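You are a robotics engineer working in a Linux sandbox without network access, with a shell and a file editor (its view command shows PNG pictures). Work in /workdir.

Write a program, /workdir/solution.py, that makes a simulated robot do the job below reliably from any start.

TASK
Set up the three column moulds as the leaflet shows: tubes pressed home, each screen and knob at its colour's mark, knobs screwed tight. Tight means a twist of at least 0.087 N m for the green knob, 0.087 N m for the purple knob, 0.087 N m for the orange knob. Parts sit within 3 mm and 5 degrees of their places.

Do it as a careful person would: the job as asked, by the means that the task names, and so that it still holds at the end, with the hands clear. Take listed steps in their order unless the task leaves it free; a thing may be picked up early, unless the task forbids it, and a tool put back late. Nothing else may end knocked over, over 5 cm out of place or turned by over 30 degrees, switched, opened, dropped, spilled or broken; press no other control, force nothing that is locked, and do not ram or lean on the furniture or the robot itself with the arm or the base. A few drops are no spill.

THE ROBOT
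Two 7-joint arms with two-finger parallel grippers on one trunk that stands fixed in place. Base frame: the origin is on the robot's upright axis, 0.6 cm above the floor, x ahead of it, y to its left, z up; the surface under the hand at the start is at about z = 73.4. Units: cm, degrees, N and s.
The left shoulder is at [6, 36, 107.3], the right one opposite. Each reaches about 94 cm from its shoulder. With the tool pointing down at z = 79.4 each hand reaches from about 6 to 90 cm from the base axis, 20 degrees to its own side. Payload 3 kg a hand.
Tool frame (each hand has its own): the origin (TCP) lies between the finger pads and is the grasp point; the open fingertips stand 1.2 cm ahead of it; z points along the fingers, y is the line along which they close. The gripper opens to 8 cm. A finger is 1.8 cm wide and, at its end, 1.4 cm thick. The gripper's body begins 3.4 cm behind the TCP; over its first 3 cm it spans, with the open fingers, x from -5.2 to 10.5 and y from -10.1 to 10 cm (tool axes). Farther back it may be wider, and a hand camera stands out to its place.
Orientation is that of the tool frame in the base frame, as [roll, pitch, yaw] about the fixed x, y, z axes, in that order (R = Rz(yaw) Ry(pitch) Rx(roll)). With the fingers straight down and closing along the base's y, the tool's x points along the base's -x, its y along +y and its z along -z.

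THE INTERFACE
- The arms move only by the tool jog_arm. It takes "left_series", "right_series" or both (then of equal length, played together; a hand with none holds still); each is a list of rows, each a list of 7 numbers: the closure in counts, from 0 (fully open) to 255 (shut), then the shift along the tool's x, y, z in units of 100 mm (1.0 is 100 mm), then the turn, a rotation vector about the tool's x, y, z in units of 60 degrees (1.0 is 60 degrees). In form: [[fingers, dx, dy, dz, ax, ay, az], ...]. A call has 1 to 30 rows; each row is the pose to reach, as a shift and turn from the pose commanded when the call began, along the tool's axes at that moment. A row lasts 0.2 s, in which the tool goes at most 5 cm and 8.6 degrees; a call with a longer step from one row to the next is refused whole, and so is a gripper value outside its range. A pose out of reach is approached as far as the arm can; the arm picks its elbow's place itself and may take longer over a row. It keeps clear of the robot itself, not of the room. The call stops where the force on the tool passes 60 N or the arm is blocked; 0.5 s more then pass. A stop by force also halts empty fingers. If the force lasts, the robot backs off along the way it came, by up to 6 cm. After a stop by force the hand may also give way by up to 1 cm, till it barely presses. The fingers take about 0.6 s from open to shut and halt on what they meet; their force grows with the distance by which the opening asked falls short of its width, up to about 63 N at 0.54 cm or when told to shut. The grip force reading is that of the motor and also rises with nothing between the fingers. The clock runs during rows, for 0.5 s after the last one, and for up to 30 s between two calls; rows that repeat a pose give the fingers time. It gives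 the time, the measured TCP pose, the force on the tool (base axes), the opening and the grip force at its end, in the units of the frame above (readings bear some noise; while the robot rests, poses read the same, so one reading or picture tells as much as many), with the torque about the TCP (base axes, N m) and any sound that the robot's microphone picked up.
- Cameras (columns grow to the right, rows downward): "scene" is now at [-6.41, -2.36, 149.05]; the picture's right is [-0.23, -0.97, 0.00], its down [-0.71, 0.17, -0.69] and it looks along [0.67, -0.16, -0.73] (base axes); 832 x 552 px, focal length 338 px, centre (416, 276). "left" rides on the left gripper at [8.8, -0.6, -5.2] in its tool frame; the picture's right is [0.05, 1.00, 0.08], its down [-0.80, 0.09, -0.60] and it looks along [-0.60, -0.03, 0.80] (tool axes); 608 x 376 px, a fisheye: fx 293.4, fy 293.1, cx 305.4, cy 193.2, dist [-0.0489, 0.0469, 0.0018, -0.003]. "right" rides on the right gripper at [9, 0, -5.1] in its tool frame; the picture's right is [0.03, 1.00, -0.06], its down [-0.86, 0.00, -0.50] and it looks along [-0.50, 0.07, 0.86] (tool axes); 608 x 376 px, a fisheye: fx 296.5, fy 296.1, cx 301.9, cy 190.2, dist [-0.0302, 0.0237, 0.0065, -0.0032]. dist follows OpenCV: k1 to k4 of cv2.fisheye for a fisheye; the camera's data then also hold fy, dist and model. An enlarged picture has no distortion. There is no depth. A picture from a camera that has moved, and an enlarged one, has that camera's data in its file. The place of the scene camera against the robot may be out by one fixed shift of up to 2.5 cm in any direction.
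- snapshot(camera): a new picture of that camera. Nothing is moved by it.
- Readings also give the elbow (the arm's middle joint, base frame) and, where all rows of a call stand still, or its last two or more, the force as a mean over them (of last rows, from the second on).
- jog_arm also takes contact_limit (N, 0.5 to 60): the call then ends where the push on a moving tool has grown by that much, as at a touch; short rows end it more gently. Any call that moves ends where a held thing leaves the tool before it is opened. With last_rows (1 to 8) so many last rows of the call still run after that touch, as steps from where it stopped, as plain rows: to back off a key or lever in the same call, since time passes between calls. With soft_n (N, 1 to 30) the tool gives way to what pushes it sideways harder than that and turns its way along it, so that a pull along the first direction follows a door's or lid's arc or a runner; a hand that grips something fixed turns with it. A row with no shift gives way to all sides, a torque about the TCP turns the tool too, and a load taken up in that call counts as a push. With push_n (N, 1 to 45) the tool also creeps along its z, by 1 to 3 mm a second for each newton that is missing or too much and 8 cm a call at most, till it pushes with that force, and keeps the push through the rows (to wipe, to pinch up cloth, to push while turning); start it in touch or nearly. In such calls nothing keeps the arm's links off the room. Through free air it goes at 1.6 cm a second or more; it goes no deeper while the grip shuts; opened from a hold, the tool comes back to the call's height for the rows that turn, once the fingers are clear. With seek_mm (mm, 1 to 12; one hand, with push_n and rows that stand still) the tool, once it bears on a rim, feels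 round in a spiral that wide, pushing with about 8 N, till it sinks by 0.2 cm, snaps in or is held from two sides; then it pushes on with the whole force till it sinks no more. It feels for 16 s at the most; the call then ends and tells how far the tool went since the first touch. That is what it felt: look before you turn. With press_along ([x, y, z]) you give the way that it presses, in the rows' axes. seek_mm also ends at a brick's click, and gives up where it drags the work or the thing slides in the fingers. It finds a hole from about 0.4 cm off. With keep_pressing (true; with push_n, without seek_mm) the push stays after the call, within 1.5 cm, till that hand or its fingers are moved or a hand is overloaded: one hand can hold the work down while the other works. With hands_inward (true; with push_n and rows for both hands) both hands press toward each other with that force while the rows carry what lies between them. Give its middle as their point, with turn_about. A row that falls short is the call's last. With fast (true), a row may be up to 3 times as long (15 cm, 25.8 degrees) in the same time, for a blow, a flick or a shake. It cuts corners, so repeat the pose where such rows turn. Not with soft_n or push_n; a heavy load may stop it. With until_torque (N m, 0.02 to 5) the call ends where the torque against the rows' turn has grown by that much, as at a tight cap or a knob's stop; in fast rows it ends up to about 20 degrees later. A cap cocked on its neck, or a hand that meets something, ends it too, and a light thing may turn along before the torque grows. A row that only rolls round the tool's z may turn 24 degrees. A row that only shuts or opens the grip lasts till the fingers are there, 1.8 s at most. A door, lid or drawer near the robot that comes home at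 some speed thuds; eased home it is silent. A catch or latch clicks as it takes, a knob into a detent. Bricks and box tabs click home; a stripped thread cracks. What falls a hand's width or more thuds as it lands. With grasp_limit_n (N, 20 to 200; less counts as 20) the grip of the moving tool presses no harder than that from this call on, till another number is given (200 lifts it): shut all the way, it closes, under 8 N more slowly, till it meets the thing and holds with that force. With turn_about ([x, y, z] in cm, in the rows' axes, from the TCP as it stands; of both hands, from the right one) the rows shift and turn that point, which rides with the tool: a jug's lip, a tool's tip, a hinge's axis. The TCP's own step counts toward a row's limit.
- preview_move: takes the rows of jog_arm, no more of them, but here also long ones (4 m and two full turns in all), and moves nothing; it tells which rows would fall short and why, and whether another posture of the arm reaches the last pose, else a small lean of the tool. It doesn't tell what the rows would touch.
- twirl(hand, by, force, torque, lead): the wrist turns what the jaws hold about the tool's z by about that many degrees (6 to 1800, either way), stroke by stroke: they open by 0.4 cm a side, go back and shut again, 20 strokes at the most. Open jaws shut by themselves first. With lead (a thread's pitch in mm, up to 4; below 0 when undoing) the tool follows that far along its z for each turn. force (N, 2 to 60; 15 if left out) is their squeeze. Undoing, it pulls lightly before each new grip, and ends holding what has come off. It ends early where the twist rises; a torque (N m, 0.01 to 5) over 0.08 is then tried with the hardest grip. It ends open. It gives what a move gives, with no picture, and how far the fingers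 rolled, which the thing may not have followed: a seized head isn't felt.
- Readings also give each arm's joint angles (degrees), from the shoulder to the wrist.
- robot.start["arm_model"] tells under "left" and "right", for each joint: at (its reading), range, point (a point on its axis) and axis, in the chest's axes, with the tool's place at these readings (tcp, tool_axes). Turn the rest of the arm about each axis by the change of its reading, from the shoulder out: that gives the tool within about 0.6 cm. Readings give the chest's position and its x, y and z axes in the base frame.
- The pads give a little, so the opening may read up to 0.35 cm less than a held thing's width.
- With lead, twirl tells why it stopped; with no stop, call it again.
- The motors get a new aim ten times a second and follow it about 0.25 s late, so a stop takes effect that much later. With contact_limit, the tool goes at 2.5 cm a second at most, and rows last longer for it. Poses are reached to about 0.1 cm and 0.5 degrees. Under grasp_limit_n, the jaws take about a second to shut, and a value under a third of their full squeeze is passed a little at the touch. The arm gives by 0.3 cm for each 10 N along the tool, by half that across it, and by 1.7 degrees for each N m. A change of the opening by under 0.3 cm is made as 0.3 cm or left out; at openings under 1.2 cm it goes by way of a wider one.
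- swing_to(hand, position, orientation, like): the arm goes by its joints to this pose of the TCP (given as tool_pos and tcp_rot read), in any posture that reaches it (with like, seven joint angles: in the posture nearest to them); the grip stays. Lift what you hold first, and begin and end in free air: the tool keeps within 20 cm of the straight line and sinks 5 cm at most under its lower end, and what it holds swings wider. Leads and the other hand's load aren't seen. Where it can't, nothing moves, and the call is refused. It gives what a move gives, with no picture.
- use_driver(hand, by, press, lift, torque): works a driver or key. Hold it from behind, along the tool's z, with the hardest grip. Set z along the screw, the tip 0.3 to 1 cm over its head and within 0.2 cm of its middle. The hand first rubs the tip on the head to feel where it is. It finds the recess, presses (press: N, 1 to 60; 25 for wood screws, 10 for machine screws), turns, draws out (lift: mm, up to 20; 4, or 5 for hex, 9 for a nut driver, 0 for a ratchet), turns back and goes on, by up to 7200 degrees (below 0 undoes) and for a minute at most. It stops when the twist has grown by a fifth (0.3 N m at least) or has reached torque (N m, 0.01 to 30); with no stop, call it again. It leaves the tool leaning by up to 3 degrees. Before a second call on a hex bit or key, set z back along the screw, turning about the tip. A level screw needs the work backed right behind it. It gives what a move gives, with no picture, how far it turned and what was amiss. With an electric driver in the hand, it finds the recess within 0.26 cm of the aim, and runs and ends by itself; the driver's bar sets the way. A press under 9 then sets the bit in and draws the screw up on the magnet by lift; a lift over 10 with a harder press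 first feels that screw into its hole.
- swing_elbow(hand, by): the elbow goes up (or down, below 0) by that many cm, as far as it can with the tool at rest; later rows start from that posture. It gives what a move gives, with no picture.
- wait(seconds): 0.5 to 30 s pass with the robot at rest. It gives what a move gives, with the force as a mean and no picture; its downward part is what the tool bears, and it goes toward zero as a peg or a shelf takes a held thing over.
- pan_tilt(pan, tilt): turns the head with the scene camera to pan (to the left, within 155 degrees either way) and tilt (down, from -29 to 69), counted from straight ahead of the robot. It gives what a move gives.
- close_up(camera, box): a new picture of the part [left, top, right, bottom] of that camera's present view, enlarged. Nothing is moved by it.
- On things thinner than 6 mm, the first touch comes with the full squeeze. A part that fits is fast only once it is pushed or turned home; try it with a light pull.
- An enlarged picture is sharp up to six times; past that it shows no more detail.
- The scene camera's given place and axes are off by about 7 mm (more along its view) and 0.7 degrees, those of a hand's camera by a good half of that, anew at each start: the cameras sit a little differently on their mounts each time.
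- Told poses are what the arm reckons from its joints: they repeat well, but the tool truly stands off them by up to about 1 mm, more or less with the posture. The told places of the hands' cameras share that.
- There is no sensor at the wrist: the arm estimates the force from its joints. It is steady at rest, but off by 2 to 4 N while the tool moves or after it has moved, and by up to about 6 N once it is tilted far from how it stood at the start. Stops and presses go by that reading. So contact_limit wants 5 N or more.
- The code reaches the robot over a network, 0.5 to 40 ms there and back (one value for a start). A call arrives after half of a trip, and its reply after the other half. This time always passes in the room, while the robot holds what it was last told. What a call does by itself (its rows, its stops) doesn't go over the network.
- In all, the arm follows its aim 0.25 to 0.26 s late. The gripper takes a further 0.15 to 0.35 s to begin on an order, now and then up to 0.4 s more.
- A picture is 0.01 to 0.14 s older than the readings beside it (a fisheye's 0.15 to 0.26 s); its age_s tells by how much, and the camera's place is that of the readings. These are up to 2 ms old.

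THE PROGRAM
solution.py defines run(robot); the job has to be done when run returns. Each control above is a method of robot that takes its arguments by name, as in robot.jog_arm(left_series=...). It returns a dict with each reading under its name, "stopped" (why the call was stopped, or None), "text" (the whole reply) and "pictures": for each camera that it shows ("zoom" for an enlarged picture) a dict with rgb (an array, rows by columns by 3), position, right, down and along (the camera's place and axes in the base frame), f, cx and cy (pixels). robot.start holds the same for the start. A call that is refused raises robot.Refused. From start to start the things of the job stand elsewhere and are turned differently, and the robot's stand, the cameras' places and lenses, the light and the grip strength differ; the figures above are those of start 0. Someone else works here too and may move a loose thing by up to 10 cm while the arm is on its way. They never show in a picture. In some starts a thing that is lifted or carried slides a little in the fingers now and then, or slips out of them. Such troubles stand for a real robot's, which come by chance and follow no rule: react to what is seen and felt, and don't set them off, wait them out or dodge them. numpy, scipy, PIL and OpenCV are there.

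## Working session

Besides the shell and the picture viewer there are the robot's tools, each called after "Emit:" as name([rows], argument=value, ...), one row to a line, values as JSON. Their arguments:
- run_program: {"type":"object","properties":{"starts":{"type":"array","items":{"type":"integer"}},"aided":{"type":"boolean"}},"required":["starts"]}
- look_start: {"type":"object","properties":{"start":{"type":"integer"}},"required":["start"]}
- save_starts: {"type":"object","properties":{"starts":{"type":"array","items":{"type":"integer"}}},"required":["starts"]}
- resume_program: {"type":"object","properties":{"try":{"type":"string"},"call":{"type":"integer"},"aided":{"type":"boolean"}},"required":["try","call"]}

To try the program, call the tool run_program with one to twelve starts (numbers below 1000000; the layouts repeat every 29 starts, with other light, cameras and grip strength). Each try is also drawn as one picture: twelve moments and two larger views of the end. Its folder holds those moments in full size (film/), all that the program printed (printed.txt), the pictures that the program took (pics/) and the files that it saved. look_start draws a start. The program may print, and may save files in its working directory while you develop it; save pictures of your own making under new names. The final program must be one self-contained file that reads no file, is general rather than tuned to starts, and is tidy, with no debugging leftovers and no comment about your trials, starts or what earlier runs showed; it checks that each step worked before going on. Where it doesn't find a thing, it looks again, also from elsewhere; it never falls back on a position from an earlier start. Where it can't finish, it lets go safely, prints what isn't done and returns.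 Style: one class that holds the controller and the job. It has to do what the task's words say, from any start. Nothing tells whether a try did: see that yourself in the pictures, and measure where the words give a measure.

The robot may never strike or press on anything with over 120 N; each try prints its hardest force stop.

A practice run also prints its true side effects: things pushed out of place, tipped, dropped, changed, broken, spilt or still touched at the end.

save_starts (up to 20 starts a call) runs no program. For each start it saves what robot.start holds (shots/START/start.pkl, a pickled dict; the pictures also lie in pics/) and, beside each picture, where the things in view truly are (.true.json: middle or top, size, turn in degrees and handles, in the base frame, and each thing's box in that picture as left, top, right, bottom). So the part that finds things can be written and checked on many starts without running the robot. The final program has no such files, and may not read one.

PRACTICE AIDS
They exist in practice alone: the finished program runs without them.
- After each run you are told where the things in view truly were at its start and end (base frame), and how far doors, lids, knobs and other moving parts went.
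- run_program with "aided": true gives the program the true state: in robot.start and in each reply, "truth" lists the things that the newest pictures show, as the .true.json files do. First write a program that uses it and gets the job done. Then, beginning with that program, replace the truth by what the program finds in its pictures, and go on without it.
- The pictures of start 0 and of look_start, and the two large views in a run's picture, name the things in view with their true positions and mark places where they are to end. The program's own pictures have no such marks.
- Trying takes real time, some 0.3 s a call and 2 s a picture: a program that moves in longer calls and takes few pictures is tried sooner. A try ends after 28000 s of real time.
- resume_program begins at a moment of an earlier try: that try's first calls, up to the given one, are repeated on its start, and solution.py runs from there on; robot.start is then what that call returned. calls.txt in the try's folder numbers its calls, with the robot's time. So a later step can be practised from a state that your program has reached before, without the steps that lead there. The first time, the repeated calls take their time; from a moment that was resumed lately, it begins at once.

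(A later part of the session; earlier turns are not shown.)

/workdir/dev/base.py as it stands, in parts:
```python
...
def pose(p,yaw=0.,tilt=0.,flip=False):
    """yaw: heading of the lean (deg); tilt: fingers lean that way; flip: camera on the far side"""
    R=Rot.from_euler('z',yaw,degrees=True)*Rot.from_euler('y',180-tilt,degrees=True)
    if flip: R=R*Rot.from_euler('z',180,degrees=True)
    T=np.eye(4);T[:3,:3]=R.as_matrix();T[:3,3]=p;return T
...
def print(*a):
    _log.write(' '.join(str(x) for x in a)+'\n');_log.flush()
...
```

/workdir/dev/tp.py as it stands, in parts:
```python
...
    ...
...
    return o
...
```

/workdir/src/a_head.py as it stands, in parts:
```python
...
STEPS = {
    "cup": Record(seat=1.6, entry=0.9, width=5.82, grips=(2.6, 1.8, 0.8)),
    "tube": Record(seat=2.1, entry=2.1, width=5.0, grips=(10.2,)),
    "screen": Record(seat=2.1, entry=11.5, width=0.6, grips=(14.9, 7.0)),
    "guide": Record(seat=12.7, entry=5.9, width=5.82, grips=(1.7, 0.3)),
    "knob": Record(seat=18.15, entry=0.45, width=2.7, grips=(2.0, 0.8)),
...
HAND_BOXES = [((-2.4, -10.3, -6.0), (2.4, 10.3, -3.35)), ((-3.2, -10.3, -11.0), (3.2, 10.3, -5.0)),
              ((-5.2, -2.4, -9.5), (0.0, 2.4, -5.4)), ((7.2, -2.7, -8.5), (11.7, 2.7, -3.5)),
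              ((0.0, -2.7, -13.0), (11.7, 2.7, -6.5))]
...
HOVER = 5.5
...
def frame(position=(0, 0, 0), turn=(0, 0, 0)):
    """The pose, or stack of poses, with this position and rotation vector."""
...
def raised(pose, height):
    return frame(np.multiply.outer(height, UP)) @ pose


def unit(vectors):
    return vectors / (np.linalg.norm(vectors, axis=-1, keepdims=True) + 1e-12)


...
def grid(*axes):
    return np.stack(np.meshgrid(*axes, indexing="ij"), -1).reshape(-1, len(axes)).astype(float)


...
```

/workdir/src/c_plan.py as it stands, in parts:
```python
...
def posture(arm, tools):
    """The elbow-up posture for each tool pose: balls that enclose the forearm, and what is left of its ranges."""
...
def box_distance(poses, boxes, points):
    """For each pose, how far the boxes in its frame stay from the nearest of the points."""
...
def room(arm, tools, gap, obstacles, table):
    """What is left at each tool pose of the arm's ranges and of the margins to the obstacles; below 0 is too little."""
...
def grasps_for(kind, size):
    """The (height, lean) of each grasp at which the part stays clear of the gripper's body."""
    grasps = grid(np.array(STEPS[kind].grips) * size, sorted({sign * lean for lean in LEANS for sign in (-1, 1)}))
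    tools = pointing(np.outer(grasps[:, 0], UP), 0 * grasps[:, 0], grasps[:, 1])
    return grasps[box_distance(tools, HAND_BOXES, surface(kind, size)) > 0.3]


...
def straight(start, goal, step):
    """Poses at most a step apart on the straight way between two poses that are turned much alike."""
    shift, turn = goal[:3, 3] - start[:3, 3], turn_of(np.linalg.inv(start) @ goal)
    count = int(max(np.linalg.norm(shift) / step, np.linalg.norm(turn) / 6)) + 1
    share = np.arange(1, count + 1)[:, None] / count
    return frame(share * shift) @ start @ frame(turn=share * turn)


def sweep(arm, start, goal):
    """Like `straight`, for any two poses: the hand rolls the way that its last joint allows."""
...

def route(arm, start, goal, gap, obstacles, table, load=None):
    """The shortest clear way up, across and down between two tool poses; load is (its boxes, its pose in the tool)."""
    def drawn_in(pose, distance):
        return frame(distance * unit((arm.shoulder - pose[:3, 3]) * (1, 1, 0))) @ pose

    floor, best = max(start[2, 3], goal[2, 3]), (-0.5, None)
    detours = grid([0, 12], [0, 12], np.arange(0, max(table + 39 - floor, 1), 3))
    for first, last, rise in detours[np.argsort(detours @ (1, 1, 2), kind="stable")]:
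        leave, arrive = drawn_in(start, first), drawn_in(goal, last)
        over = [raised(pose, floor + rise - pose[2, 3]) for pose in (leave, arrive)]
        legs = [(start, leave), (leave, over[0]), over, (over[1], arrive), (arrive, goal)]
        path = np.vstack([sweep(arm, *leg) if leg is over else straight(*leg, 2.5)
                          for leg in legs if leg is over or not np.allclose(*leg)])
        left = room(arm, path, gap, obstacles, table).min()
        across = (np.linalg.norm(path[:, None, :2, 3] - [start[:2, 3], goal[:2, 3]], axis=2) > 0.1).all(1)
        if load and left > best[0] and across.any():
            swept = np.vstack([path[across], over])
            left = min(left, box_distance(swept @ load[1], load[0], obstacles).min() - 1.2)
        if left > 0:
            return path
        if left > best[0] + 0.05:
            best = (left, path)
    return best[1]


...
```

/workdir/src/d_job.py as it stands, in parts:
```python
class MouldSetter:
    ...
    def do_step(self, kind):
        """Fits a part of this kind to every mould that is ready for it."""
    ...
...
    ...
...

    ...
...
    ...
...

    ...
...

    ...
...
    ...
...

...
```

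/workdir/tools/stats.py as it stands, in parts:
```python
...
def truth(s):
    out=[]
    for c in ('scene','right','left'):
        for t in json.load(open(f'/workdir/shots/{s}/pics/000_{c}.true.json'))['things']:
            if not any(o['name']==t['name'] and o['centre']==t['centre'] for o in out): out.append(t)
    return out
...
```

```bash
        for action in (self.set_down, self.rise, self.park):
            for hand in self.arms:
                try:
                    action(hand)
                except Setback as setback:
                    print(f"While clearing the {hand} hand: {setback}.")

    def set_down(self, hand):
        if self.held and self.held.hand == hand:
            tool, part = self.tool(hand), self.held.part
            part.pose = tool @ self.held.pose
            for spot in self.free_spots(part)[:1]:
                self.travel(hand, frame(spot + HOVER * UP - part.pose[:3, 3]) @ tool)
            self.feel_toward(hand, raised(self.tool(hand), -2 * HOVER), 0.5)

    def rise(self, hand):
        if not self.is_parked(hand):
            self.release(hand, min(self.gap(hand) + 1.3, FULL_GAP))

    def release(self, hand, gap):
        if self.held and self.held.hand == hand:
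            self.held.part.pose = self.tool(hand) @ self.held.pose
            self.held = None
        self.set_fingers(hand, gap)
        self.follow(hand, straight(self.tool(hand), raised(self.tool(hand), HOVER), 1.5))

    # Planning

    def choose_move(self, kind, seats):
        """The easiest way to fit one part; failing that, to bring it within reach or to clear the way to it."""
        parts = [part for part in self.loose if part.kind == kind and any(fits(part, seat) for seat in seats)]
        moves = [self.plan_move(part, [(self.home_of(kind, seat), seat) for seat in seats if fits(part, seat)])
                 for part in parts]
        if any(moves):
            return min(filter(None, moves), key=lambda move: move.cost)
        for part in itertools.chain(parts, *map(self.hindrances, parts)):
            spots = self.free_spots(part)
            move = self.plan_move(part, [(frame(spot), None) for spot in spots])
            if not move and part.pose[2, 2] < 0.9:
                on_side = fallen_poses(part.kind, self.size)[:-1:12]
                move = self.plan_move(part, [(frame(spot) @ rest, None) for spot in spots[:2] for rest in on_side])
            if move:
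                return move
        raise Setback(f"there is no clear way to take a {kind}" if parts else f"a {kind} is missing")

    def hindrances(self, part):
        """The loose parts without which there would be more room to take this one, the worst first."""
        def room_without(*others):
            return max(self.pick_stances(hand, part, part.pose, *others).room.max() for hand in self.arms)

        near = [other for other in self.loose
                if other is not part and np.linalg.norm(other.pose[:2, 3] - part.pose[:2, 3]) < 25]
        yield from sorted(near, key=lambda other: np.linalg.norm(other.pose[:2, 3] - part.pose[:2, 3]) / 20
                          - SHAPES[other.kind]["height"] / 30 - room_without(other))[:3]

    def pick_stances(self, hand, part, pose, *ignored):
        return stances(self.arms[hand], pose, grasps_for(part.kind, self.size), (0, HOVER),
                       self.gap_for(part.kind, picking=True), self.obstacles(part, *ignored), self.table, 60, True)

    def plan_move(self, part, goals):
        """The cheapest hand, grasp and goal (pose, seat or None) for a part, or None."""
        grasps, best = grasps_for(part.kind, self.size), None
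        makeshift = grasps[:, 0] != grasps[0, 0]
        origins = [part.pose]
        if part.kind == "tube" and abs(part.pose[2, 2]) < 0.9:
            origins.append(part.pose @ frame(SHAPES["tube"]["height"] * self.size * UP, (0, 180, 0)))
        for hand, origin in itertools.product(self.arms, origins):
            picks = self.pick_stances(hand, part, origin)
            picks.cost += self.chance.random(picks.cost.shape) * min(len(self.doubted), 3) * 0.5
            for rank, (goal, seat) in enumerate(goals):
                usable = np.flatnonzero(np.isfinite(picks.cost).any(1) & ~(makeshift & bool(seat)))
                obstacles = self.obstacles(part, *(seat.parts.values() if seat else ()))
                if not len(usable) or box_distance(raised(goal, [0.2]), part_boxes(part.kind, self.size), obstacles) < 0:
                    continue
                places = stances(self.arms[hand], goal, grasps[usable], self.rises_for(part.kind, seat),
                                 self.gap_for(part.kind, picking=False), obstacles, self.table, 26 if seat else 60)
                costs = picks.cost[usable].min(1) + 1.5 * places.cost.min(1) + 2 * makeshift[usable]
                k = costs.argmin()
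                cost = costs[k] + 3 * (hand == "left") + (0 if seat else 0.5 * rank)
                if cost < (best.cost if best else np.inf):
                    best = Record(cost=cost, hand=hand, part=part, origin=origin, goal=goal, seat=seat,
                                  pick=picks.tools[usable[k], picks.cost[usable[k]].argmin()],
                                  place=places.tools[k, places.cost[k].argmin()])
        return best

    def plan_stroke(self, seat):
        """The hand, first tool pose and angle of the best clear stroke round a knob."""
        pose = self.home_of("knob", seat)
        pose[:2, 3] = seat.parts["knob"].pose[:2, 3]
        grasps = grid([1.7 * self.size], [sign * lean for lean in LEANS if lean < 40 for sign in (-1, 1)])
        best = Record(cost=np.inf)
        for hand, arm in self.arms.items():
            around = stances(arm, pose, grasps, (0, HOVER), self.gap_for("knob", picking=False),
                             self.obstacles(*seat.parts.values()), self.table, 40)
            for steps in range(3, 19):
                least = np.min([np.roll(around.room, k, axis=1) for k in range(steps + 1)], axis=0)
                costs = 40 / steps + abs(grasps[:, 1:]) / 8 + 1.5 * np.clip(1.5 - least, 0, 2) ** 2 + (hand == "left")
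                costs[(least <= 0) | (grasps[:, 1:] != 0) & (steps > 13)] = np.inf
                k = np.unravel_index(costs.argmin(), costs.shape)
                if costs[k] < best.cost:
                    best = Record(cost=costs[k], hand=hand, tool=around.tools[k], angle=steps * AZIMUTH_STEP)
        if best.cost == np.inf:
            raise Setback(f"there is no room to turn the {seat.colour} knob")
        return best

    def free_spots(self, part):
        """Places on the bare table that the right hand reaches easily, the roomiest first."""
        obstacles = self.obstacles(part)
        tall = np.vstack([obstacles[obstacles[:, 2] > self.table + 6.5], np.zeros(3)])
        clear, clear_above = (cKDTree(points[:, :2]).query(self.bare[:, :2])[0] for points in (obstacles, tall))
        reach = np.linalg.norm((self.bare - self.arms["right"].shoulder)[:, :2], axis=1)
        carry = np.linalg.norm((self.bare - part.pose[:3, 3])[:, :2], axis=1)
        merit = 20 + np.minimum(clear, 8) + np.minimum(clear_above, 14) / 2 - abs(reach - 62) / 6 - carry / 12
        merit[(clear < SHAPES[part.kind]["radius"] + 1.5) | (reach > 75) | (carry < 5) & (part.pose[2, 2] > 0.9)] = 0
        return [pose[:3, 3] for pose in peaks(merit, frame(self.bare), 6, 7)]

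    def home_of(self, kind, seat):
        return frame(seat.position + STEPS[kind].seat * self.size * UP)

    def heights_for(self, kind, seat):
        """How far over its goal a part first meets the column, and from how far over it the hand looks."""
        entry = STEPS[kind].entry * self.size if seat else 0
        return entry, entry + (4.5 if kind == "guide" or not seat else 3.0)

    def rises_for(self, kind, seat):
        return (0, HOVER, self.heights_for(kind, seat)[1])

    def gap_for(self, kind, picking):
        return min(STEPS[kind].width * self.size + (2.2 if picking else 1.3), FULL_GAP)

    def parts(self):
        return self.loose + [part for seat in self.seats for part in seat.parts.values()]

    def points_of(self, part):
        return apply(part.pose, surface(part.kind, self.size))

    def obstacles(self, *ignored):
        return np.vstack([self.fixtures] + [self.points_of(part) for part in self.parts()
                                            if not any(part is other for other in ignored)])

    # Seeing

    def find_seats(self):
        """Finds the base plate, calibrates the cameras on its rings and reads the colour marks."""
        for hand in self.arms:
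            self.park(hand)
        self.call("pan_tilt", pan=-12, tilt=42)
        self.call("wait", seconds=0.5)
        self.lenses["scene"] = self.call("snapshot", camera="scene")["pictures"]["scene"]
        for middle in grid((78, 62, 94), (-16, 4, -36), [self.table]):
            view = self.look("scene", middle + grid((-15, 15), (-28, 28), (0, 3)))
            plate = find_plate(view, middle, (14, 26), 1.0)
            if plate is not None:
                break
        else:
            raise Setback("the base plate was not found")
        seen = [("scene", view, ring_poses(*plate, 1.0))]
        eye = view.pose[:3, 3]
        size = (eye[2] - self.table) / (eye[2] - plate[2])
        guess = np.r_[eye + (plate[:3] - eye) * size, plate[3], size]
        for hand, viewpoints in VIEWPOINTS.items():
            for offset, azimuth, lean in viewpoints:
                self.follow(hand, sweep(self.arms[hand], self.tool(hand), pointing(guess[:3] + offset, azimuth, lean)))
                view = self.look(hand, guess[:3] + grid((-7, 7), (-17, 17), [2]))
                plate = find_plate(view, guess[:3], (8, 18), size)
                if plate is not None:
                    seen.append((hand, view, ring_poses(*plate, size)))
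            self.park(hand)
        if len(seen) < 4:
            raise Setback("the hands' cameras did not find the base plate")
        plate, corrections = calibrate(seen, guess)
        self.corrections.update(corrections)
        self.table, self.size = plate[2], plate[4]
        self.log_calibration(seen, plate)  #dev
        rings = ring_poses(*plate)
        self.plate = rings[1]
        view = self.look("scene", apply(rings, grid((PLATE.front, PLATE.back), (-4, 4), [PLATE.top])).reshape(-1, 3))
        label = grid(PLATE.label + span(0.6, 0.2), span(2.3, 0.2), [PLATE.top])
        tones = [tone_at(view, points) for points in apply(rings, label)]
        colours = max(itertools.permutations(HUES), key=lambda order: sum(map(hue_match, tones, order)))
        self.log('colours', colours, [round(hue_match(t, c), 2) for t, c in zip(tones, colours)])  #dev
        self.seats = [Record(position=ring[:3, 3], colour=colour, parts={}, tight=False)
                      for ring, colour in zip(rings, colours)]

    def survey(self):
        """Finds all parts that are not fitted yet: from the head, then from the hands while some are missing."""
        wanted = Counter((kind, seat.colour if kind in COLOURED else None)
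                         for seat in self.seats for kind in STEPS if kind not in seat.parts)
        tiles = grid(*(np.linspace(*limits, 2 * count + 1)[1::2] for limits, count in ((WORK_AREA.x, 2), (WORK_AREA.y, 4))))
        half = (tiles[-1] - tiles[0]) / (2, 6) + 0.5
        tiles = np.c_[tiles, np.full(len(tiles), self.table)]
        extent = grid((-half[0] - 1, half[0] + 1), (-half[1] - 2, half[1] + 2), (0, 12))
        sightings = []

        def search(view, tile, kinds, fallen):
            step = 0.45 if fallen else 0.3
            spots = self.resting_points(tile + grid(span(half[0], step), span(half[1], step), [0]))
            for kind in kinds:
                view.blockers = self.blockers("scene", *self.loose)
                rests = fallen_poses(kind, self.size) if fallen else [np.eye(4)]
                sightings.extend(find_parts(view, kind, self.size, spots, rests, step))
            self.loose = self.sort_out(sightings, wanted)
            return {kind for kind, _ in wanted - Counter((part.kind, part.colour) for part in self.loose)}

        views = [self.look("scene", tile + extent) for tile in tiles]
        missing = set()
        for view, tile in zip(views, tiles):
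            missing = search(view, tile, {kind for kind, _ in wanted}, fallen=False)
        suspects = missing | self.dropped & {kind for kind, _ in wanted}
        for view, tile in zip(views, tiles):
            missing = search(view, tile, suspects, fallen=True)
        if self.bare is None:
            self.map_fixtures()
        for tile in tiles:
            if not missing:
                break
            hand = "left" if tile[1] > 10 else "right"
            outward = (tile - self.arms[hand].shoulder) * (1, 1, 0)
            place = tile - unit(outward) * max(10, np.linalg.norm(outward) - 70) + 30 * UP
            try:
                self.travel(hand, pointing(place, np.degrees(np.arctan2(outward[1], outward[0])), 0))
            except Setback:
                continue
            view = self.look(hand, tile + extent)
            search(view, tile, missing, fallen=False)
            missing = search(view, tile, missing, fallen=True)
        self.log_survey(missing)  #dev

    def resting_points(self, spots):
        """The spots, lifted onto the plate where they lie within it."""
        x, y, _ = apply(np.linalg.inv(self.plate), spots).T
        return spots + np.outer((x > PLATE.front) & (x < PLATE.back) & (abs(y) < PLATE.side), PLATE.top * self.size * UP)

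    def sort_out(self, sightings, wanted):
        """The best sightings that do not overlap each other or a fitted part, as many of each sort as are wanted."""
        def axis(part):
            return apply(part.pose, np.outer(np.linspace(0, SHAPES[part.kind]["height"] * self.size, 9), UP))

        def trust(sighting):
            return sighting.support - 0.1 * sum(part.kind == sighting.kind and abs(axis(part) - axis(sighting)).max() < 1
                                                for part in self.doubted)

        distinct = [part for seat in self.seats for part in seat.parts.values()]
        fitted = len(distinct)
        for sighting in sorted(sightings, key=lambda one: (0.4 - trust(one)) * one.length ** 0.7):
            if all(cKDTree(axis(other)).query(axis(sighting))[0].min()
                   > max(STEPS[sighting.kind].width, STEPS[other.kind].width, 2) / 2 for other in distinct):
                distinct.append(sighting)
        ranked = sorted(distinct[fitted:], key=trust, reverse=True)
        return [part for sort, count in wanted.items()
                for part in [one for one in ranked if (one.kind, one.colour) == sort][:count]]

    def map_fixtures(self):
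        """Notes the plate, the leaflet and whatever else stands on the table, and where the table is bare."""
        plate = apply(self.plate, grid(np.linspace(PLATE.front, PLATE.back, 8), np.linspace(-PLATE.side, PLATE.side, 21),
                                       [PLATE.top]))
        view = self.look("scene", grid((WORK_AREA.x[0], 170), (WORK_AREA.y[0] - 5, WORK_AREA.y[1] + 10), [self.table]))
        known = [self.points_of(part) for part in self.parts()] + [np.vstack([plate + UP, plate - PLATE.top * UP])]
        self.bare, walls = map_table(view, self.table, known)
        self.fixtures = np.vstack([plate, walls[in_work_area(walls, 8)]])

    def check_landing(self, part, seat):
        """Counts a part that was lost over its seat as fitted if it has dropped right into its place."""
        if part.kind not in seat.parts and part.kind != "tube" and not any(part is other for other in self.loose):
            part.pose = self.home_of(part.kind, seat)
            found = self.examine("scene", part, (0.1, 0.1, 0.2, 1, 1, 0))
            if found and self.sits_home(found, seat):
                seat.parts[part.kind] = part

    def examine(self, camera, part, spread):
        """A close look at a part: its sighting near where it is thought to be, or None."""
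        shape = scaled_shape(part.kind, self.size)
        view = self.look(camera, (self.points_of(part)[:, None] + circle(2 * spread[0] + 0.5, 0, 4)).reshape(-1, 3))
        view.blockers = self.blockers(camera, part)
        found = locate(view, shape, part.pose, spread)
        found.kind = part.kind
        self.log_fit('examine ' + part.kind, found, part.pose)  #dev
        return found if is_convincing(found) else None

    def blockers(self, camera, *ignored):
        """What may hide a part from a camera: the other parts and that hand's fingers."""
        parts = self.parts() + ([self.held.part] if self.held else [])
        blockers = [(part.pose, scaled_shape(part.kind, self.size).solids) for part in parts
                    if not any(part is other for other in ignored)]
        if camera in self.arms:
            for side in (-1, 1):
                finger = self.tool(camera) @ frame((0, side * (self.gap(camera) / 2 + 0.9), 0))
                blockers.append((finger, [(-1, 1.25, -3.4, 1.25)]))
        return blockers

    def look(self, camera, points):
        """An enlarged picture that takes in the points."""
        lens = self.lenses[camera]
        pose = told_pose(lens)
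        if camera in self.arms:
            self.call("wait", seconds=0.5)
            pose = self.tool(camera) @ self.mounts[camera]
        box = picture_box(lens, pose @ self.corrections[camera], points)
        return make_view(self.call("close_up", camera=camera, box=box)["pictures"]["zoom"], self.corrections[camera])

    # Moving

    def call(self, control, **arguments):
        try:
            reply = getattr(self.robot, control)(**arguments)
        except self.robot.Refused as refusal:
            raise Setback(f"{control} was refused ({refusal})") from refusal
        self.state.update(reply)
        self.log_call(control, reply)  #dev
        return reply

    def tool(self, hand):
        turn = Rotation.from_euler("xyz", self.state[f"{hand}_tcp_rot"], degrees=True)
        return frame(self.state[f"{hand}_tool_pos"], turn.as_rotvec(degrees=True))

    def gap(self, hand):
        return self.state[f"{hand}_finger_gap"]

    def force(self, hand):
        return self.state[f"{hand}_ft_force"][2]

    def jog(self, hand, rows, **options):
        """Runs rows of shifts and turns; gives the reason if they were stopped."""
        closure = round(255 * (1 - float(self.openings[hand]) / FULL_GAP))
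        series = [[closure, *row] for row in (rows / np.repeat((10, 60), 3)).tolist()]
        stopped = self.call("jog_arm", **{f"{hand}_series": series}, **options)["stopped"]
        if self.held and self.held.hand == hand:
            kind = self.held.part.kind
            if "left the tool" in (stopped or "") or self.gap(hand) < 0.35 * STEPS[kind].width:
                self.held = None
                self.dropped.add(kind)
                raise Setback(f"the {kind} slipped out of the fingers")
        return stopped

    def jog_through(self, hand, poses, **options):
        for some in np.array_split(poses, (len(poses) + 23) // 24):
            steps = np.linalg.inv(self.tool(hand)) @ some
            stopped = self.jog(hand, np.c_[steps[:, :3, 3], turn_of(steps)], **options)
            if stopped:
                return stopped
        return None

    def follow(self, hand, poses):
        stopped = self.jog_through(hand, poses)
        if stopped:
            raise Setback(f"the {hand} arm stopped, as {stopped}")

    def settle(self, hand, goal):
        """Goes straight to a pose nearby, and corrects what is left over."""
        for _ in range(2):
            if np.linalg.norm(self.tool(hand)[:3, 3] - goal[:3, 3]) > 0.04 or not np.allclose(
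                    self.tool(hand)[:3, :3], goal[:3, :3], atol=0.006):
                self.follow(hand, np.vstack([straight(self.tool(hand), goal, 1.2), [goal]]))

    def feel_toward(self, hand, goal, step):
        """Goes down to a pose till it meets something; gives the height that is left."""
        self.jog_through(hand, straight(self.tool(hand), goal, step), contact_limit=8)
        return self.tool(hand)[2, 3] - goal[2, 3]

    def push(self, hand, rows, force, **options):
        self.jog(hand, rows, push_n=force, press_along=(-self.tool(hand)[2, :3]).tolist(), **options)

    def unload(self, hand, idle):
        """Takes back what the arm has given under a downward push."""
        back = max(self.force(hand) - idle, 0) * ARM_GIVE * self.tool(hand)[2, :3]
        self.jog(hand, np.outer((1, 1), np.r_[back, 0, 0, 0]))

    def set_fingers(self, hand, gap, **options):
        self.openings[hand] = gap
        self.jog(hand, np.zeros((1, 6)), **options)

    def travel(self, hand, goal):
        """Takes a hand to a pose along a clear way, with the other hand out of the way."""
        self.park(next(other for other in self.arms if other != hand))
        self.follow(hand, self.way_to(hand, goal))

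    def way_to(self, hand, goal):
        holding = self.held and self.held.hand == hand
        load = (part_boxes(self.held.part.kind, self.size), self.held.pose) if holding else None
        path = route(self.arms[hand], self.tool(hand), goal, max(self.gap(hand), self.openings[hand]),
                     self.obstacles(), self.table, load)
        if path is None:
            raise Setback(f"there is no clear way for the {hand} hand")
        return path

    def is_parked(self, hand):
        return np.linalg.norm(self.tool(hand)[:3, 3] - PARKING[hand][0]) < 3

    def park(self, hand):
        if not self.is_parked(hand):
            self.follow(hand, self.way_to(hand, pointing(*PARKING[hand], 0)))
#DEVMETHODS


def run(robot):
    MouldSetter(robot).run()
E
python3 - <<'E'
s=open('/workdir/src/b_vision.py').read()
s=s.replace('''def make_view(''','''def picture_box(lens, pose, points):
    """The part of a camera's plain picture that takes in the points, as [left, top, right, bottom]."""
    local = (points - pose[:3, 3]) @ pose[:3, :3]
    off_axis = np.radians(angle_between(local, UP))
    radius = off_axis * np.polyval([*lens["dist"][::-1], 1], off_axis ** 2) if "dist" in lens else np.tan(off_axis)
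    pixels = (lens["cx"], lens["cy"]) + lens["f"] * radius[:, None] * unit(local[:, :2])
    size = np.array(np.shape(lens["rgb"])[1::-1])
    low = np.clip(pixels.min(0) - 3, 0, size - 30)
    return np.r_[low, np.clip(pixels.max(0) + 3, low + 30, size)].round().astype(int).tolist()


def make_view(''')
s=s.replace('''def map_table(''','''def calibrate(seen, guess):
    """Fits the plate (x, y, z, heading, size) and the error of each camera's told pose to views of the rings.

    seen lists (camera, view, ring poses as that view alone shows them).
    """
    cameras = sorted({camera for camera, _, _ in seen})
    spread = np.concatenate([(3, 3, 3, 5, 0.1)] + [(1.6, 1.6, 2.2, 0.7, 0.7, 0.7) if camera == "scene"
                                                   else (0.5, 0.5, 1.0, 0.4, 0.4, 0.4) for camera in cameras])

    def unpack(values):
        return ring_poses(*(guess + values[:5])), {
            camera: frame(*error) for camera, error in zip(cameras, values[5:].reshape(-1, 2, 3))}

    def misses(values):
        rings, errors = unpack(values)
        top = [SHAPES["ring"]["height"] * UP]
        return np.concatenate([values / spread] + [
            (project(view, apply(rings, top), view.told @ errors[camera]) - project(view, apply(alone, top))).ravel()
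            / view.f * np.linalg.norm(view.pose[:3, 3] - guess[:3]) / 0.04 for camera, view, alone in seen])

    def sightings(values):
        rings, errors = unpack(rough + values)
        return [(view, view.told @ errors[camera], scaled_shape("ring", 1), ring)
                for camera, view, _ in seen for ring in rings]

    rough = least_squares(misses, np.zeros(len(spread))).x
    best = rough + fit(sightings, spread, (0.2, 0.15, 0.1))[0]
    return guess + best[:5], unpack(best)[1]


def map_table(''')
open('/workdir/src/b_vision.py','w').write(s)
s=open('/workdir/src/c_plan.py').read()
s+='''def fits(part, seat):
    return part.colour in (None, seat.colour)


'''
open('/workdir/src/c_plan.py','w').write(s)
s=open('/workdir/src/a_head.py').read()
s=s.replace("import itertools\n","import itertools\nfrom collections import Counter\n").replace("FULL_GAP = 8.0\n","FULL_GAP = 8.0\nHOVER = 5.5\n")
open('/workdir/src/a_head.py','w').write(s)
E
cat > src/z_dev.py <<'E'

    ncall = 0
    logfile = None

    def log(self, *a):
        if self.logfile is None:
            self.logfile = open('log.txt', 'w')
            np.set_printoptions(precision=2, suppress=True, linewidth=200)
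        self.logfile.write('[%d %.0f] ' % (self.ncall, self.state['t']) + ' '.join(str(x) for x in a) + '\n')
        self.logfile.flush()

    def log_call(self, control, reply):
        self.ncall += 1
        for l in reply['text'].split('\n'):
            if control in ('jog_arm', 'wait') and not l.startswith(('left_', 'right_', 'chest', 'head', 't:', 'right joints', 'left joints')) and 'as much as was asked' not in l and l.strip():
                self.log('   >', l[:260])

    def log_state(self, h, tag):
        st = self.state
        self.log('  ', tag, st[h + '_tool_pos'], 'F', st[h + '_ft_force'], 'M', st[h + '_wrist_torque'], 'gap', st[h + '_finger_gap'], 'q', [round(x) for x in st[h + '_joint angles']])

    def log_fit(self, tag, found, pose, pivot=None):
        R = np.eye(3) if pivot is None else pivot[:3, :3]
        near = min(self.seats, key=lambda s: np.linalg.norm(s.position[:2] - pose[:2, 3]))
        d = found.pose[:3, 3] - near.position
        self.log('  ', tag, 'sup %.2f vis %.2f' % (found.support, found.visible), 'd', (found.pose[:3, 3] - pose[:3, 3]) @ R,
                 'turn', turn_onto(pose[:3, 2], found.pose[:3, 2]) @ R, *(('seat', d / (1, 1, self.size)) if np.hypot(*d[:2]) < 2 and pivot is None else ()))

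    def dump(self):
        import pickle
        keep = {k: v for k, v in self.__dict__.items() if k not in ('robot', 'logfile', 'state', 'lenses')}
        keep['lenses'] = {c: {k: (np.shape(v) if k == 'rgb' else v) for k, v in p.items()} for c, p in self.lenses.items()}
        keep['state'] = {k: v for k, v in self.state.items() if k != 'pictures'}
        pickle.dump(keep, open('state_%04d.pkl' % self.ncall, 'wb'))

    def log_move(self, m):
        def t(T):
            return '%s tilt %.0f roll %.0f' % (T[:3, 3], angle_between(T[:3, 2], -UP), posture(self.arms[m.hand], T[None]).roll[0] + 45 * self.arms[m.hand].side)
        self.dump()
        self.log('MOVE', m.part.kind, m.part.colour, m.hand, '->', m.seat.colour if m.seat else 'table', 'cost %.1f' % m.cost, t(m.pick), '=>', t(m.place))

    def log_calibration(self, seen, plate):
        self.log('CAL', len(seen), plate[:4], 'size %.4f' % plate[4], {c: np.r_[T[:3, 3], turn_of(T)] for c, T in self.corrections.items()})

    def log_survey(self, missing):
        self.log('SURVEY missing', missing, '; '.join('%s %s %s %.2f%s' % (p.colour or '', p.kind, p.pose[:2, 3].round(1), p.support, '' if p.pose[2, 2] > 0.9 else ' FALLEN %s' % p.pose[:3, 2]) for p in self.loose))
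E
cat > build.py <<'E'
import sys
dev='final' not in sys.argv
s=''.join(open(f'/workdir/src/{n}.py').read() for n in ('a_head','b_vision','c_plan','d_job'))
if dev: s=s.replace('#DEVMETHODS\n',open('/workdir/src/z_dev.py').read())
else: s=''.join(l for l in s.splitlines(True) if not l.rstrip().endswith(('#dev','#DEVMETHODS')))
open('/workdir/solution.py','w').write(s);compile(s,'solution.py','exec');print(len(s.splitlines()),'lines')
E
python3 build.py
cat > dev/tp.py <<'E'
# offline: survey on stored tiles, then plan the whole job symbolically
import pickle,time,sys,os
sys.path.insert(0,'/workdir');sys.path.insert(0,'/workdir/tools');os.chdir('/tmp')
from solution import *
import solution as S
cal=pickle.load(open('/workdir/dev/calib.pkl','rb'))
class R: 
    class Refused(Exception): pass
class Off(MouldSetter):
    quiet=False
    def log(self,*a):
        if not self.quiet: print(*a)
    def dump(self): pass
    def follow(self,h,poses):
        T=poses[-1];self.rows+=len(poses);self.state[h+'_tool_pos']=T[:3,3];self.state[h+'_tcp_rot']=Rotation.from_matrix(T[:3,:3]).as_euler('xyz',degrees=True)
    def look(self,c,pts):
        if c!='scene': raise RuntimeError('hand view')
        m=pts.mean(0)
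        if np.ptp(pts[:,0])>80: return make_view(self.d['scene'],self.corrections[c])
        return make_view(min(self.d['tiles'],key=lambda t:np.hypot(t[0]-m[0],t[1]-m[1]))[2],self.corrections[c])
    def pick(self,m):
        self.openings[m.hand]=self.gap_for(m.part.kind,True);self.travel(m.hand,raised(m.pick,HOVER))
        self.loose=[o for o in self.loose if o is not m.part];self.held=Record(hand=m.hand,part=m.part,pose=np.linalg.inv(m.pick)@m.origin)
        self.openings[m.hand]=0;self.state[m.hand+'_finger_gap']=STEPS[m.part.kind].width
    def place(self,m):
        self.travel(m.hand,raised(m.place,self.heights_for(m.part.kind,m.seat)[1]));m.part.pose=m.goal;self.held=None
        self.follow(m.hand,[raised(m.place,HOVER)]);self.openings[m.hand]=self.gap_for(m.part.kind,False)
        if m.seat: m.seat.parts[m.part.kind]=m.part
        else: self.loose.append(m.part);self.shifts.append(m.part.kind)
        self.hist+='%s%s%d/%d '%(m.part.kind[0],'L' if m.hand=='left' else '',round(angle_between(m.pick[:3,2],-UP)),round(angle_between(m.place[:3,2],-UP)))
    def tighten(self,seat):
        st=self.plan_stroke(seat);self.travel(st.hand,raised(st.tool,HOVER));seat.tight=True;self.hist+='[%s%d/%d] '%(st.hand[0],st.angle,round(angle_between(st.tool[:3,2],-UP)))
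    def recover(self): raise RuntimeError('setback')
def make(s):
    r=R();r.start=pickle.load(open(f'/workdir/shots/{s}/start.pkl','rb'));o=Off(r);o.rows=0;o.shifts=[];o.hist=''
    o.d=pickle.load(open(f'/workdir/runs/005_start{s}/survey.pkl','rb'));P,fix=cal[s];o.corrections.update(fix);o.table=P[2];o.size=P[4]
    rings=ring_poses(*P);o.plate=rings[1];o.seats=[Record(position=r[:3,3],colour=c,parts={},tight=False) for r,c in zip(rings,HUES)]
    for h in o.arms:o.park(h)
    return o
if __name__=='__main__':
  np.set_printoptions(precision=1,suppress=True,linewidth=200);ims=[]
  import warnings;warnings.filterwarnings('ignore')
  for s in [int(a) for a in sys.argv[1:]] or cal:
    t0=time.time();o=make(s);o.quiet=len(sys.argv)!=2
    try:
        o.survey();t1=time.time()
        v=make_view(o.d['scene'],o.corrections['scene']);im=o.d['scene']['rgb'].copy()
        for pts,c in((o.fixtures,(255,0,0)),(o.bare,(0,255,0))):
            for u in project(v,pts):cv2.circle(im,tuple(np.int32(u).tolist()),0,c,1)
        ims.append(im[130:380,150:650])
        for k in STEPS:o.do_step(k)
    except RuntimeError as e: print('FAIL',e)
    print(s,o.hist,o.shifts,'rows',o.rows,'%.0fs'%(time.time()-t0))
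  while len(ims)%4: ims.append(ims[0]*0)
  cv2.imwrite('/tmp/m.png',np.vstack([np.hstack(ims[k:k+4]) for k in range(0,len(ims),4)])[...,::-1])
E
python3 dev/tp.py 0
```

```text
1332 lines
SURVEY missing set()  cup [83.1  4.3] 0.96;  cup [69.   7.1] 0.94;  cup [60.7  7.4] 0.91;  tube [56.  17.3] 0.80;  tube [64.  16.5] 0.76;  tube [80. 13.] 0.74; green screen [ 82.9 -47.1] 0.80;  guide [ 93.4 -40.9] 0.86;  guide [ 74.9 -43.3] 0.84;  guide [ 55.1 -34.6] 0.83; green knob [ 62.  -19.5] 0.88; purple screen [ 58. -51.] 0.84; purple knob [ 65.8 -15.6] 0.90; orange screen [ 72.1 -56. ] 0.80; orange knob [ 66.8 -31.7] 0.89
MOVE cup None right -> purple cost 1.8 [69.   7.1 75.8] tilt 0 roll 49 => [ 78.3 -17.3  77.5] tilt 0 roll -16
Looking again: there is no clear way for the right hand.
SETBACK there is no clear way for the right hand
FAIL setback
0  [] rows 39 5s
```

```bash
cd /workdir; wc -l src/*; cat > /tmp/a.py <<'E'
import sys;sys.path.insert(0,'/workdir/dev')
from tp import *
np.set_printoptions(precision=1,suppress=True,linewidth=200)
o=make(0);o.quiet=True;o.survey()
m=o.choose_move('cup',o.seats);arm=o.arms['right'];g=raised(m.pick,HOVER);s=o.tool('right')
ov=raised(g,s[2,3]-g[2,3]);p=np.vstack([sweep(arm,s,ov),straight(ov,g,2.5)])
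print(room(arm,p,8,o.obstacles(),o.table));print(posture(arm,p).slack)
print(box_distance(p,HAND_BOXES,o.obstacles()))
o.pick(m);print('picked');s=o.tool('right');g=raised(m.place,4)
ov=[raised(s,10),raised(g,10)];p=np.vstack([straight(s,ov[0],2.5),sweep(arm,*ov),straight(ov[1],g,2.5)])
print(room(arm,p,5.8,o.obstacles(),o.table));print(posture(arm,p).slack)
E
python3 /tmp/a.py 2>&1 | tail -12
```

```text
  133 src/a_head.py
  350 src/b_vision.py
  177 src/c_plan.py
  627 src/d_job.py
   46 src/z_dev.py
 1333 total
  File "/tmp/a.py", line 9, in <module>
    o.pick(m);print('picked');s=o.tool('right');g=raised(m.place,4)
    ~~~~~~^^^
  File "/workdir/dev/tp.py", line 22, in pick
    self.openings[m.hand]=self.gap_for(m.part.kind,True);self.travel(m.hand,raised(m.pick,HOVER))
                                                         ~~~~~~~~~~~^^^^^^^^^^^^^^^^^^^^^^^^^^^^^
  File "/workdir/solution.py", line 1266, in travel
    self.follow(hand, self.way_to(hand, goal))
                      ~~~~~~~~~~~^^^^^^^^^^^^
  File "/workdir/solution.py", line 1274, in way_to
    raise Setback(f"there is no clear way for the {hand} hand")
solution.Setback: there is no clear way for the right hand
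```

```bash
cd /workdir; python3 /tmp/a.py 2>/dev/null | head
```

```text
[ 3.4  3.4  3.4  3.4  3.4  3.4  3.4  3.4  3.4  3.4  3.4  3.4  3.4  3.4  3.4  3.4  3.4  3.4  3.4  3.4  3.4  3.4  3.4  3.4  1.7 -6.1 -0.3  0.4  1.1  1.6  2.1  2.6  2.9  3.2  3.4  3.4  3.4  1.4  0.6]
[ 3.4  3.4  3.4  3.4  3.4  3.4  3.4  3.4  3.4  3.4  3.4  3.4  3.4  3.4  3.4  3.4  3.4  3.4  3.4  3.4  3.4  3.4  3.4  3.4  1.7 -1.1 -0.3  0.4  1.1  1.6  2.1  2.6  2.9  3.2  3.4  3.4  3.4  3.4  3.3]
[9.  9.  9.  9.  9.  9.  9.  9.  9.  9.  9.  9.  9.  9.  9.  9.  9.  9.  9.  9.  9.  9.  9.  9.  9.  9.  9.  9.  9.  9.  9.  9.  9.  9.  9.  6.9 4.6 2.4 1.6]
```

```bash
cd /workdir; python3 - <<'E'
s=open('src/c_plan.py').read()
a=s.index('def route(');b=s.index('def fits(')
s=s[:a]+'''def route(arm, start, goal, gap, obstacles, table, load=None):
    """A short and clear way up, across and down between two tool poses, or None.

    A load, given as (its boxes, its pose in the tool frame), is carried low; an empty hand keeps above all parts.
    """
    def drawn_in(pose, distance):
        return frame(distance * unit((arm.shoulder - pose[:3, 3]) * (1, 1, 0))) @ pose

    ends = np.array([start[:3, 3], goal[:3, 3]])
    floor = ends[:, 2].min() if load or np.ptp(ends[:, :2], axis=0).max() < 2 else table + 20
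    detours = grid([0, 12], [0, 12], np.arange(floor, max(table + 40, floor + 1), 2.5))
    best = (-1.0, None)
    for first, last, level in detours[np.argsort(detours @ (1, 1, 2), kind="stable")]:
        leave, arrive = drawn_in(start, first), drawn_in(goal, last)
        over = [raised(pose, max(level - pose[2, 3], 0)) for pose in (leave, arrive)]
        legs = [(start, leave), (leave, over[0]), over, (over[1], arrive), (arrive, goal)]
        # Each corner is repeated, so that the arm does not cut it.
        path = np.vstack([np.vstack([sweep(arm, *leg) if leg is over else straight(*leg, 2.2), [leg[1]]])
                          for leg in legs if leg is over or not np.allclose(*leg)])
        left = room(arm, path, gap, obstacles, table)
        away = np.linalg.norm(path[:, None, :2, 3] - ends[:, :2], axis=2).min(1)
        if load and left.min() > best[0]:
            k = np.convolve(away > 0.1, np.ones(3))[1:-1] > 0
            left[k] = np.minimum(left[k], box_distance(path[k] @ load[1], load[0], obstacles) - 1.0)
        merit = min(1.5 * left.min(), (left - np.minimum(away / 4, 1.0)).min() / 2 + 0.5)
        if left.min() > 0 and (left > np.minimum(away / 4, 1.0)).all():
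            return path
        if merit > best[0] + 0.05:
            best = (merit, path)
    return best[1]


'''+s[b:]
open('src/c_plan.py','w').write(s)
E
python3 build.py; python3 dev/tp.py
```

```text
1339 lines
Looking again: there is no clear way to take a guide.
FAIL setback
0 c0/0 c0/0 tL0/0 cL25/25 t0/0 t0/0 t0/0 s0/0 s0/0 s6/6 g0/0 g6/6  ['tube'] rows 511 9s
1 c0/0 c18/18 c25/25 t0/0 t6/6 tL25/25 s6/6 s18/18 s35/35 s6/6 g0/0 g6/6 gL12/12 g12/12 k0/0 [r270/0] k6/6 [r120/6] k12/12 [r75/12]  ['screen', 'guide'] rows 862 9s
2 c0/0 c0/0 c45/45 c0/0 t0/0 t6/6 tL6/6 t0/0 s0/0 s6/6 s18/18 g0/0 g0/0 g0/0 k0/0 [r270/0] k0/0 [r270/0] k0/0 [r270/0]  ['cup', 'tube'] rows 813 10s
3 c0/0 c12/12 c25/25 t18/18 tL0/0 t0/0 tL6/6 t0/0 s0/0 s0/0 s6/6 g0/0 g0/0 g6/6 k0/0 [r270/0] k6/6 [r270/0] k6/6 [r270/0]  ['tube', 'tube'] rows 881 10s
4 c0/0 c0/0 cL18/18 t0/0 t6/6 tL18/18 s6/6 s18/18 sL25/25 g0/0 g0/0 g12/12 k0/0 [r270/0] k0/0 [r270/0] k12/12 [r90/12]  [] rows 804 9s
5 c0/0 c0/0 cL6/6 t0/0 t18/18 tL25/25 s0/0 s18/18 s25/25 g0/0 g0/0 gL12/12 k6/6 [r270/0] k12/12 [l90/12] k12/12 [r270/0]  [] rows 949 9s
Looking again: there is no clear way to take a tube.
FAIL setback
6 c6/6 c6/6 cL25/25 t0/0 tL25/25  [] rows 393 6s
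Looking again: there is no clear way to take a guide.
FAIL setback
7 c0/0 c0/0 c0/0 t0/0 t0/0 tL25/25 t0/0 s0/0 s12/12 s12/12 g0/0 g0/0  ['tube'] rows 516 9s
8 c0/0 c25/25 cL18/18 t0/0 t18/18 tL0/0 t6/6 s12/12 s18/18 s45/45 s6/6 g0/0 g6/6 gL18/18 k0/0 [r270/0] k6/6 [r120/6] k12/12 [r90/18]  ['tube', 'screen'] rows 988 9s
9 c0/0 c0/0 c6/6 t0/0 tL25/25 tL6/6 t0/0 s0/0 s12/12 s12/12 g0/0 g0/0 gL18/18 g6/6 k0/0 [r270/0] k6/6 [r135/12] k6/6 [r270/0]  ['tube', 'guide'] rows 793 11s
12 c0/0 c0/0 c18/18 t0/0 t0/0 t18/18 s0/0 sL25/25 s25/25 g0/0 g0/0 g12/12 k0/0 [r270/0] k0/0 [r270/0] k12/12 [r75/12]  [] rows 706 11s
Looking again: there is no clear way to take a guide.
FAIL setback
18 c0/0 c0/0 c6/6 t0/0 t25/25 tL18/18 s0/0 s12/12 s35/35 s0/0 g0/0 g18/18  ['screen'] rows 541 9s
```

View /tmp/m.png

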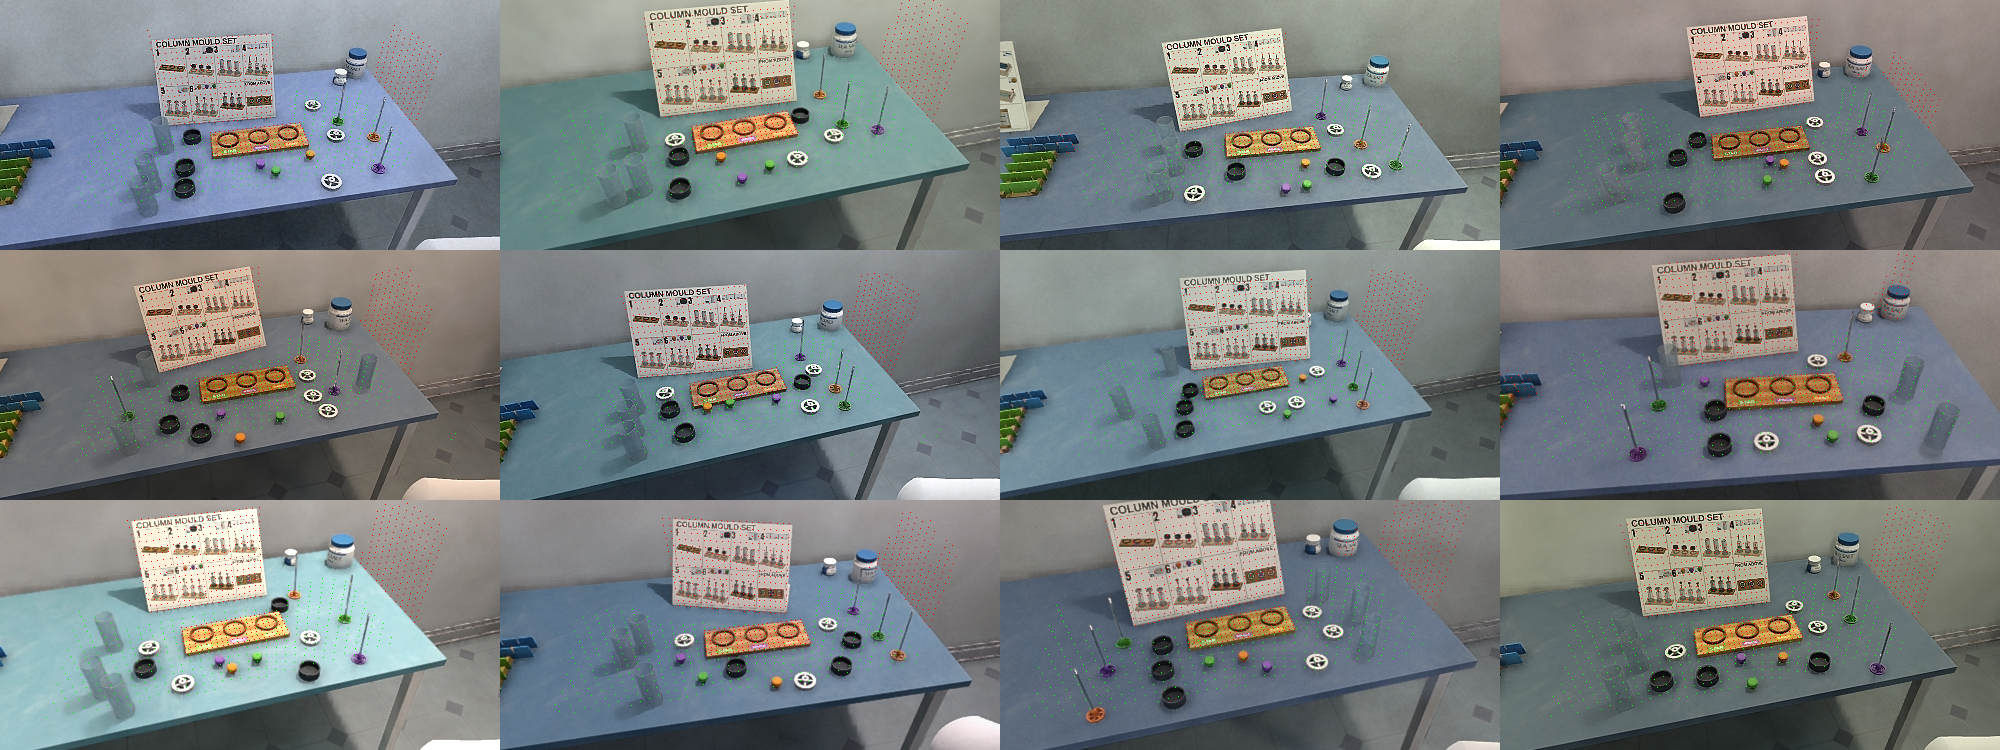

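```bash
cd /workdir; cat > /tmp/a.py <<'E'
import sys;sys.path.insert(0,'/workdir/dev')
from tp import *
import warnings;warnings.filterwarnings('ignore')
np.set_printoptions(precision=1,suppress=True,linewidth=200)
for s in (0,6,7,18):
    o=make(s);o.quiet=True;o.survey()
    try:
        for k in STEPS:o.do_step(k)
    except RuntimeError: pass
    p=[p for p in o.loose if p.kind==k][0];g=grasps_for(k,o.size);print(s,k,p.pose[:3,3],o.size,o.seats[1].position,[x.colour for x in o.seats if k not in x.parts])
    for h in o.arms:
        st=o.pick_stances(h,p,p.pose);print(h,[(tuple(a.round(1).tolist()),round(float(r),1)) for a,r in zip(g,st.room.max(1)) if r>-1])
    sp=o.free_spots(p);print(np.array(sp)[:,:2].tolist().__repr__()[:0],np.array(sp)[:,:2].ravel())
E
python3 /tmp/a.py
```

```text
Looking again: there is no clear way to take a guide.
0 guide [ 93.4 -40.9  73.2] 1.0076693620821433 [ 78.3 -17.3  73.2] ['green']
right []
left []
 [ 67.9 -41.4  65.8 -50.6  75.8 -45.7  62.7 -59.8  75.1 -52.9  73.8 -60.2]
Looking again: there is no clear way to take a tube.
6 tube [93.7 10.7 74.6] 0.9267689124550735 [ 81.6 -14.2  74.5] ['purple']
right []
left []
 [ 62.3  -9.1  59.6  -1.9  62.3   5.3  61.1  12.4  68.6   0.7  70.4 -36.1]
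Looking again: there is no clear way to take a guide.
7 guide [ 86.1 -39.3  73.9] 0.9911749825695068 [ 76.  -26.1  73.9] ['orange']
right []
left []
 [ 66.5 -51.4  63.3 -60.6  75.8 -53.7  60.5 -44.1  61.3 -67.4  60.2  -7.4]
Looking again: there is no clear way to take a guide.
18 guide [ 89.9 -33.6  73.1] 1.018203649576341 [ 79.7 -15.6  73.1] ['green']
right [((1.7, -25.0), -0.8), ((1.7, -18.0), -0.5)]
left []
 [ 68.2 -40.7  66.3 -49.7  65.2 -33.2  76.1 -44.9  63.3 -58.6  75.5 -52. ]
```

```bash
cd /workdir; cat > /tmp/a.py <<'E'
import sys;sys.path.insert(0,'/workdir/tools')
from stats import *
import os
for s in range(20):
    T=truth(s)
    f=f'runs/005_start{s}/survey.pkl'
    if os.path.exists(f):
        T+= [t for t in pickle.load(open(f,'rb'))['truth'] if not any(o['centre']==t['centre'] for o in T)]
    o=[]
    for t in T:
        k=t['name'].split()[-1]
        if k not in('cup','tube','screen','guide','knob'):continue
        p=np.array([*t['centre'][:2],t['foot_top_z'][1]-{'cup':0,'tube':1.3,'screen':1.6,'guide':.3,'knob':.5}[k]])
        d=min(np.linalg.norm(p-[6,y,107.3]) for y in(36,-36));o.append((round(float(d),1),k,t['centre'][:2]))
    print(s,len(o),sorted(o)[::-1][:2])
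E
python3 /tmp/a.py
```

```text
0 15 [(93.1, 'guide', [93.2, -41.0]), (89.1, 'cup', [83.1, 4.2])]
1 15 [(91.5, 'screen', [95.2, -41.7]), (87.9, 'guide', [81.8, 5.1])]
2 15 [(86.7, 'screen', [90.2, -43.5]), (86.3, 'cup', [79.8, 4.4])]
3 15 [(90.4, 'cup', [83.2, 0.4]), (85.0, 'tube', [85.7, 18.6])]
4 15 [(86.9, 'tube', [88.1, 18.8]), (85.8, 'screen', [89.9, -34.8])]
5 15 [(87.6, 'screen', [91.9, -37.0]), (83.5, 'guide', [80.6, 15.0])]
6 15 [(94.0, 'tube', [93.5, 10.8]), (86.2, 'cup', [80.5, 4.9])]
7 15 [(89.6, 'tube', [86.0, 2.9]), (88.2, 'knob', [82.8, -5.8])]
8 15 [(92.5, 'screen', [96.8, -35.4]), (90.5, 'cup', [91.0, -28.7])]
9 15 [(89.1, 'guide', [82.6, 3.9]), (84.8, 'screen', [87.0, -52.7])]
10 15 [(94.2, 'guide', [94.7, -38.2]), (89.9, 'tube', [90.7, 16.3])]
11 15 [(94.1, 'knob', [88.5, -3.6]), (92.0, 'tube', [91.5, 11.6])]
12 15 [(86.5, 'tube', [89.0, -40.6]), (83.0, 'cup', [77.3, 6.7])]
13 15 [(92.8, 'tube', [90.2, 4.9]), (92.2, 'cup', [87.5, -5.7])]
14 15 [(92.6, 'tube', [94.0, 19.6]), (92.3, 'screen', [96.2, -34.5])]
15 15 [(92.8, 'guide', [86.8, 2.5]), (85.8, 'screen', [89.6, -41.2])]
16 15 [(88.9, 'guide', [86.0, 15.1]), (85.6, 'tube', [87.4, 24.8])]
17 15 [(91.1, 'tube', [92.8, 20.2]), (90.9, 'cup', [85.2, 3.8])]
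18 15 [(91.0, 'screen', [94.0, -49.8]), (90.2, 'guide', [90.2, -34.0])]
19 15 [(88.9, 'cup', [84.3, 7.3]), (86.9, 'screen', [90.5, -42.5])]
```

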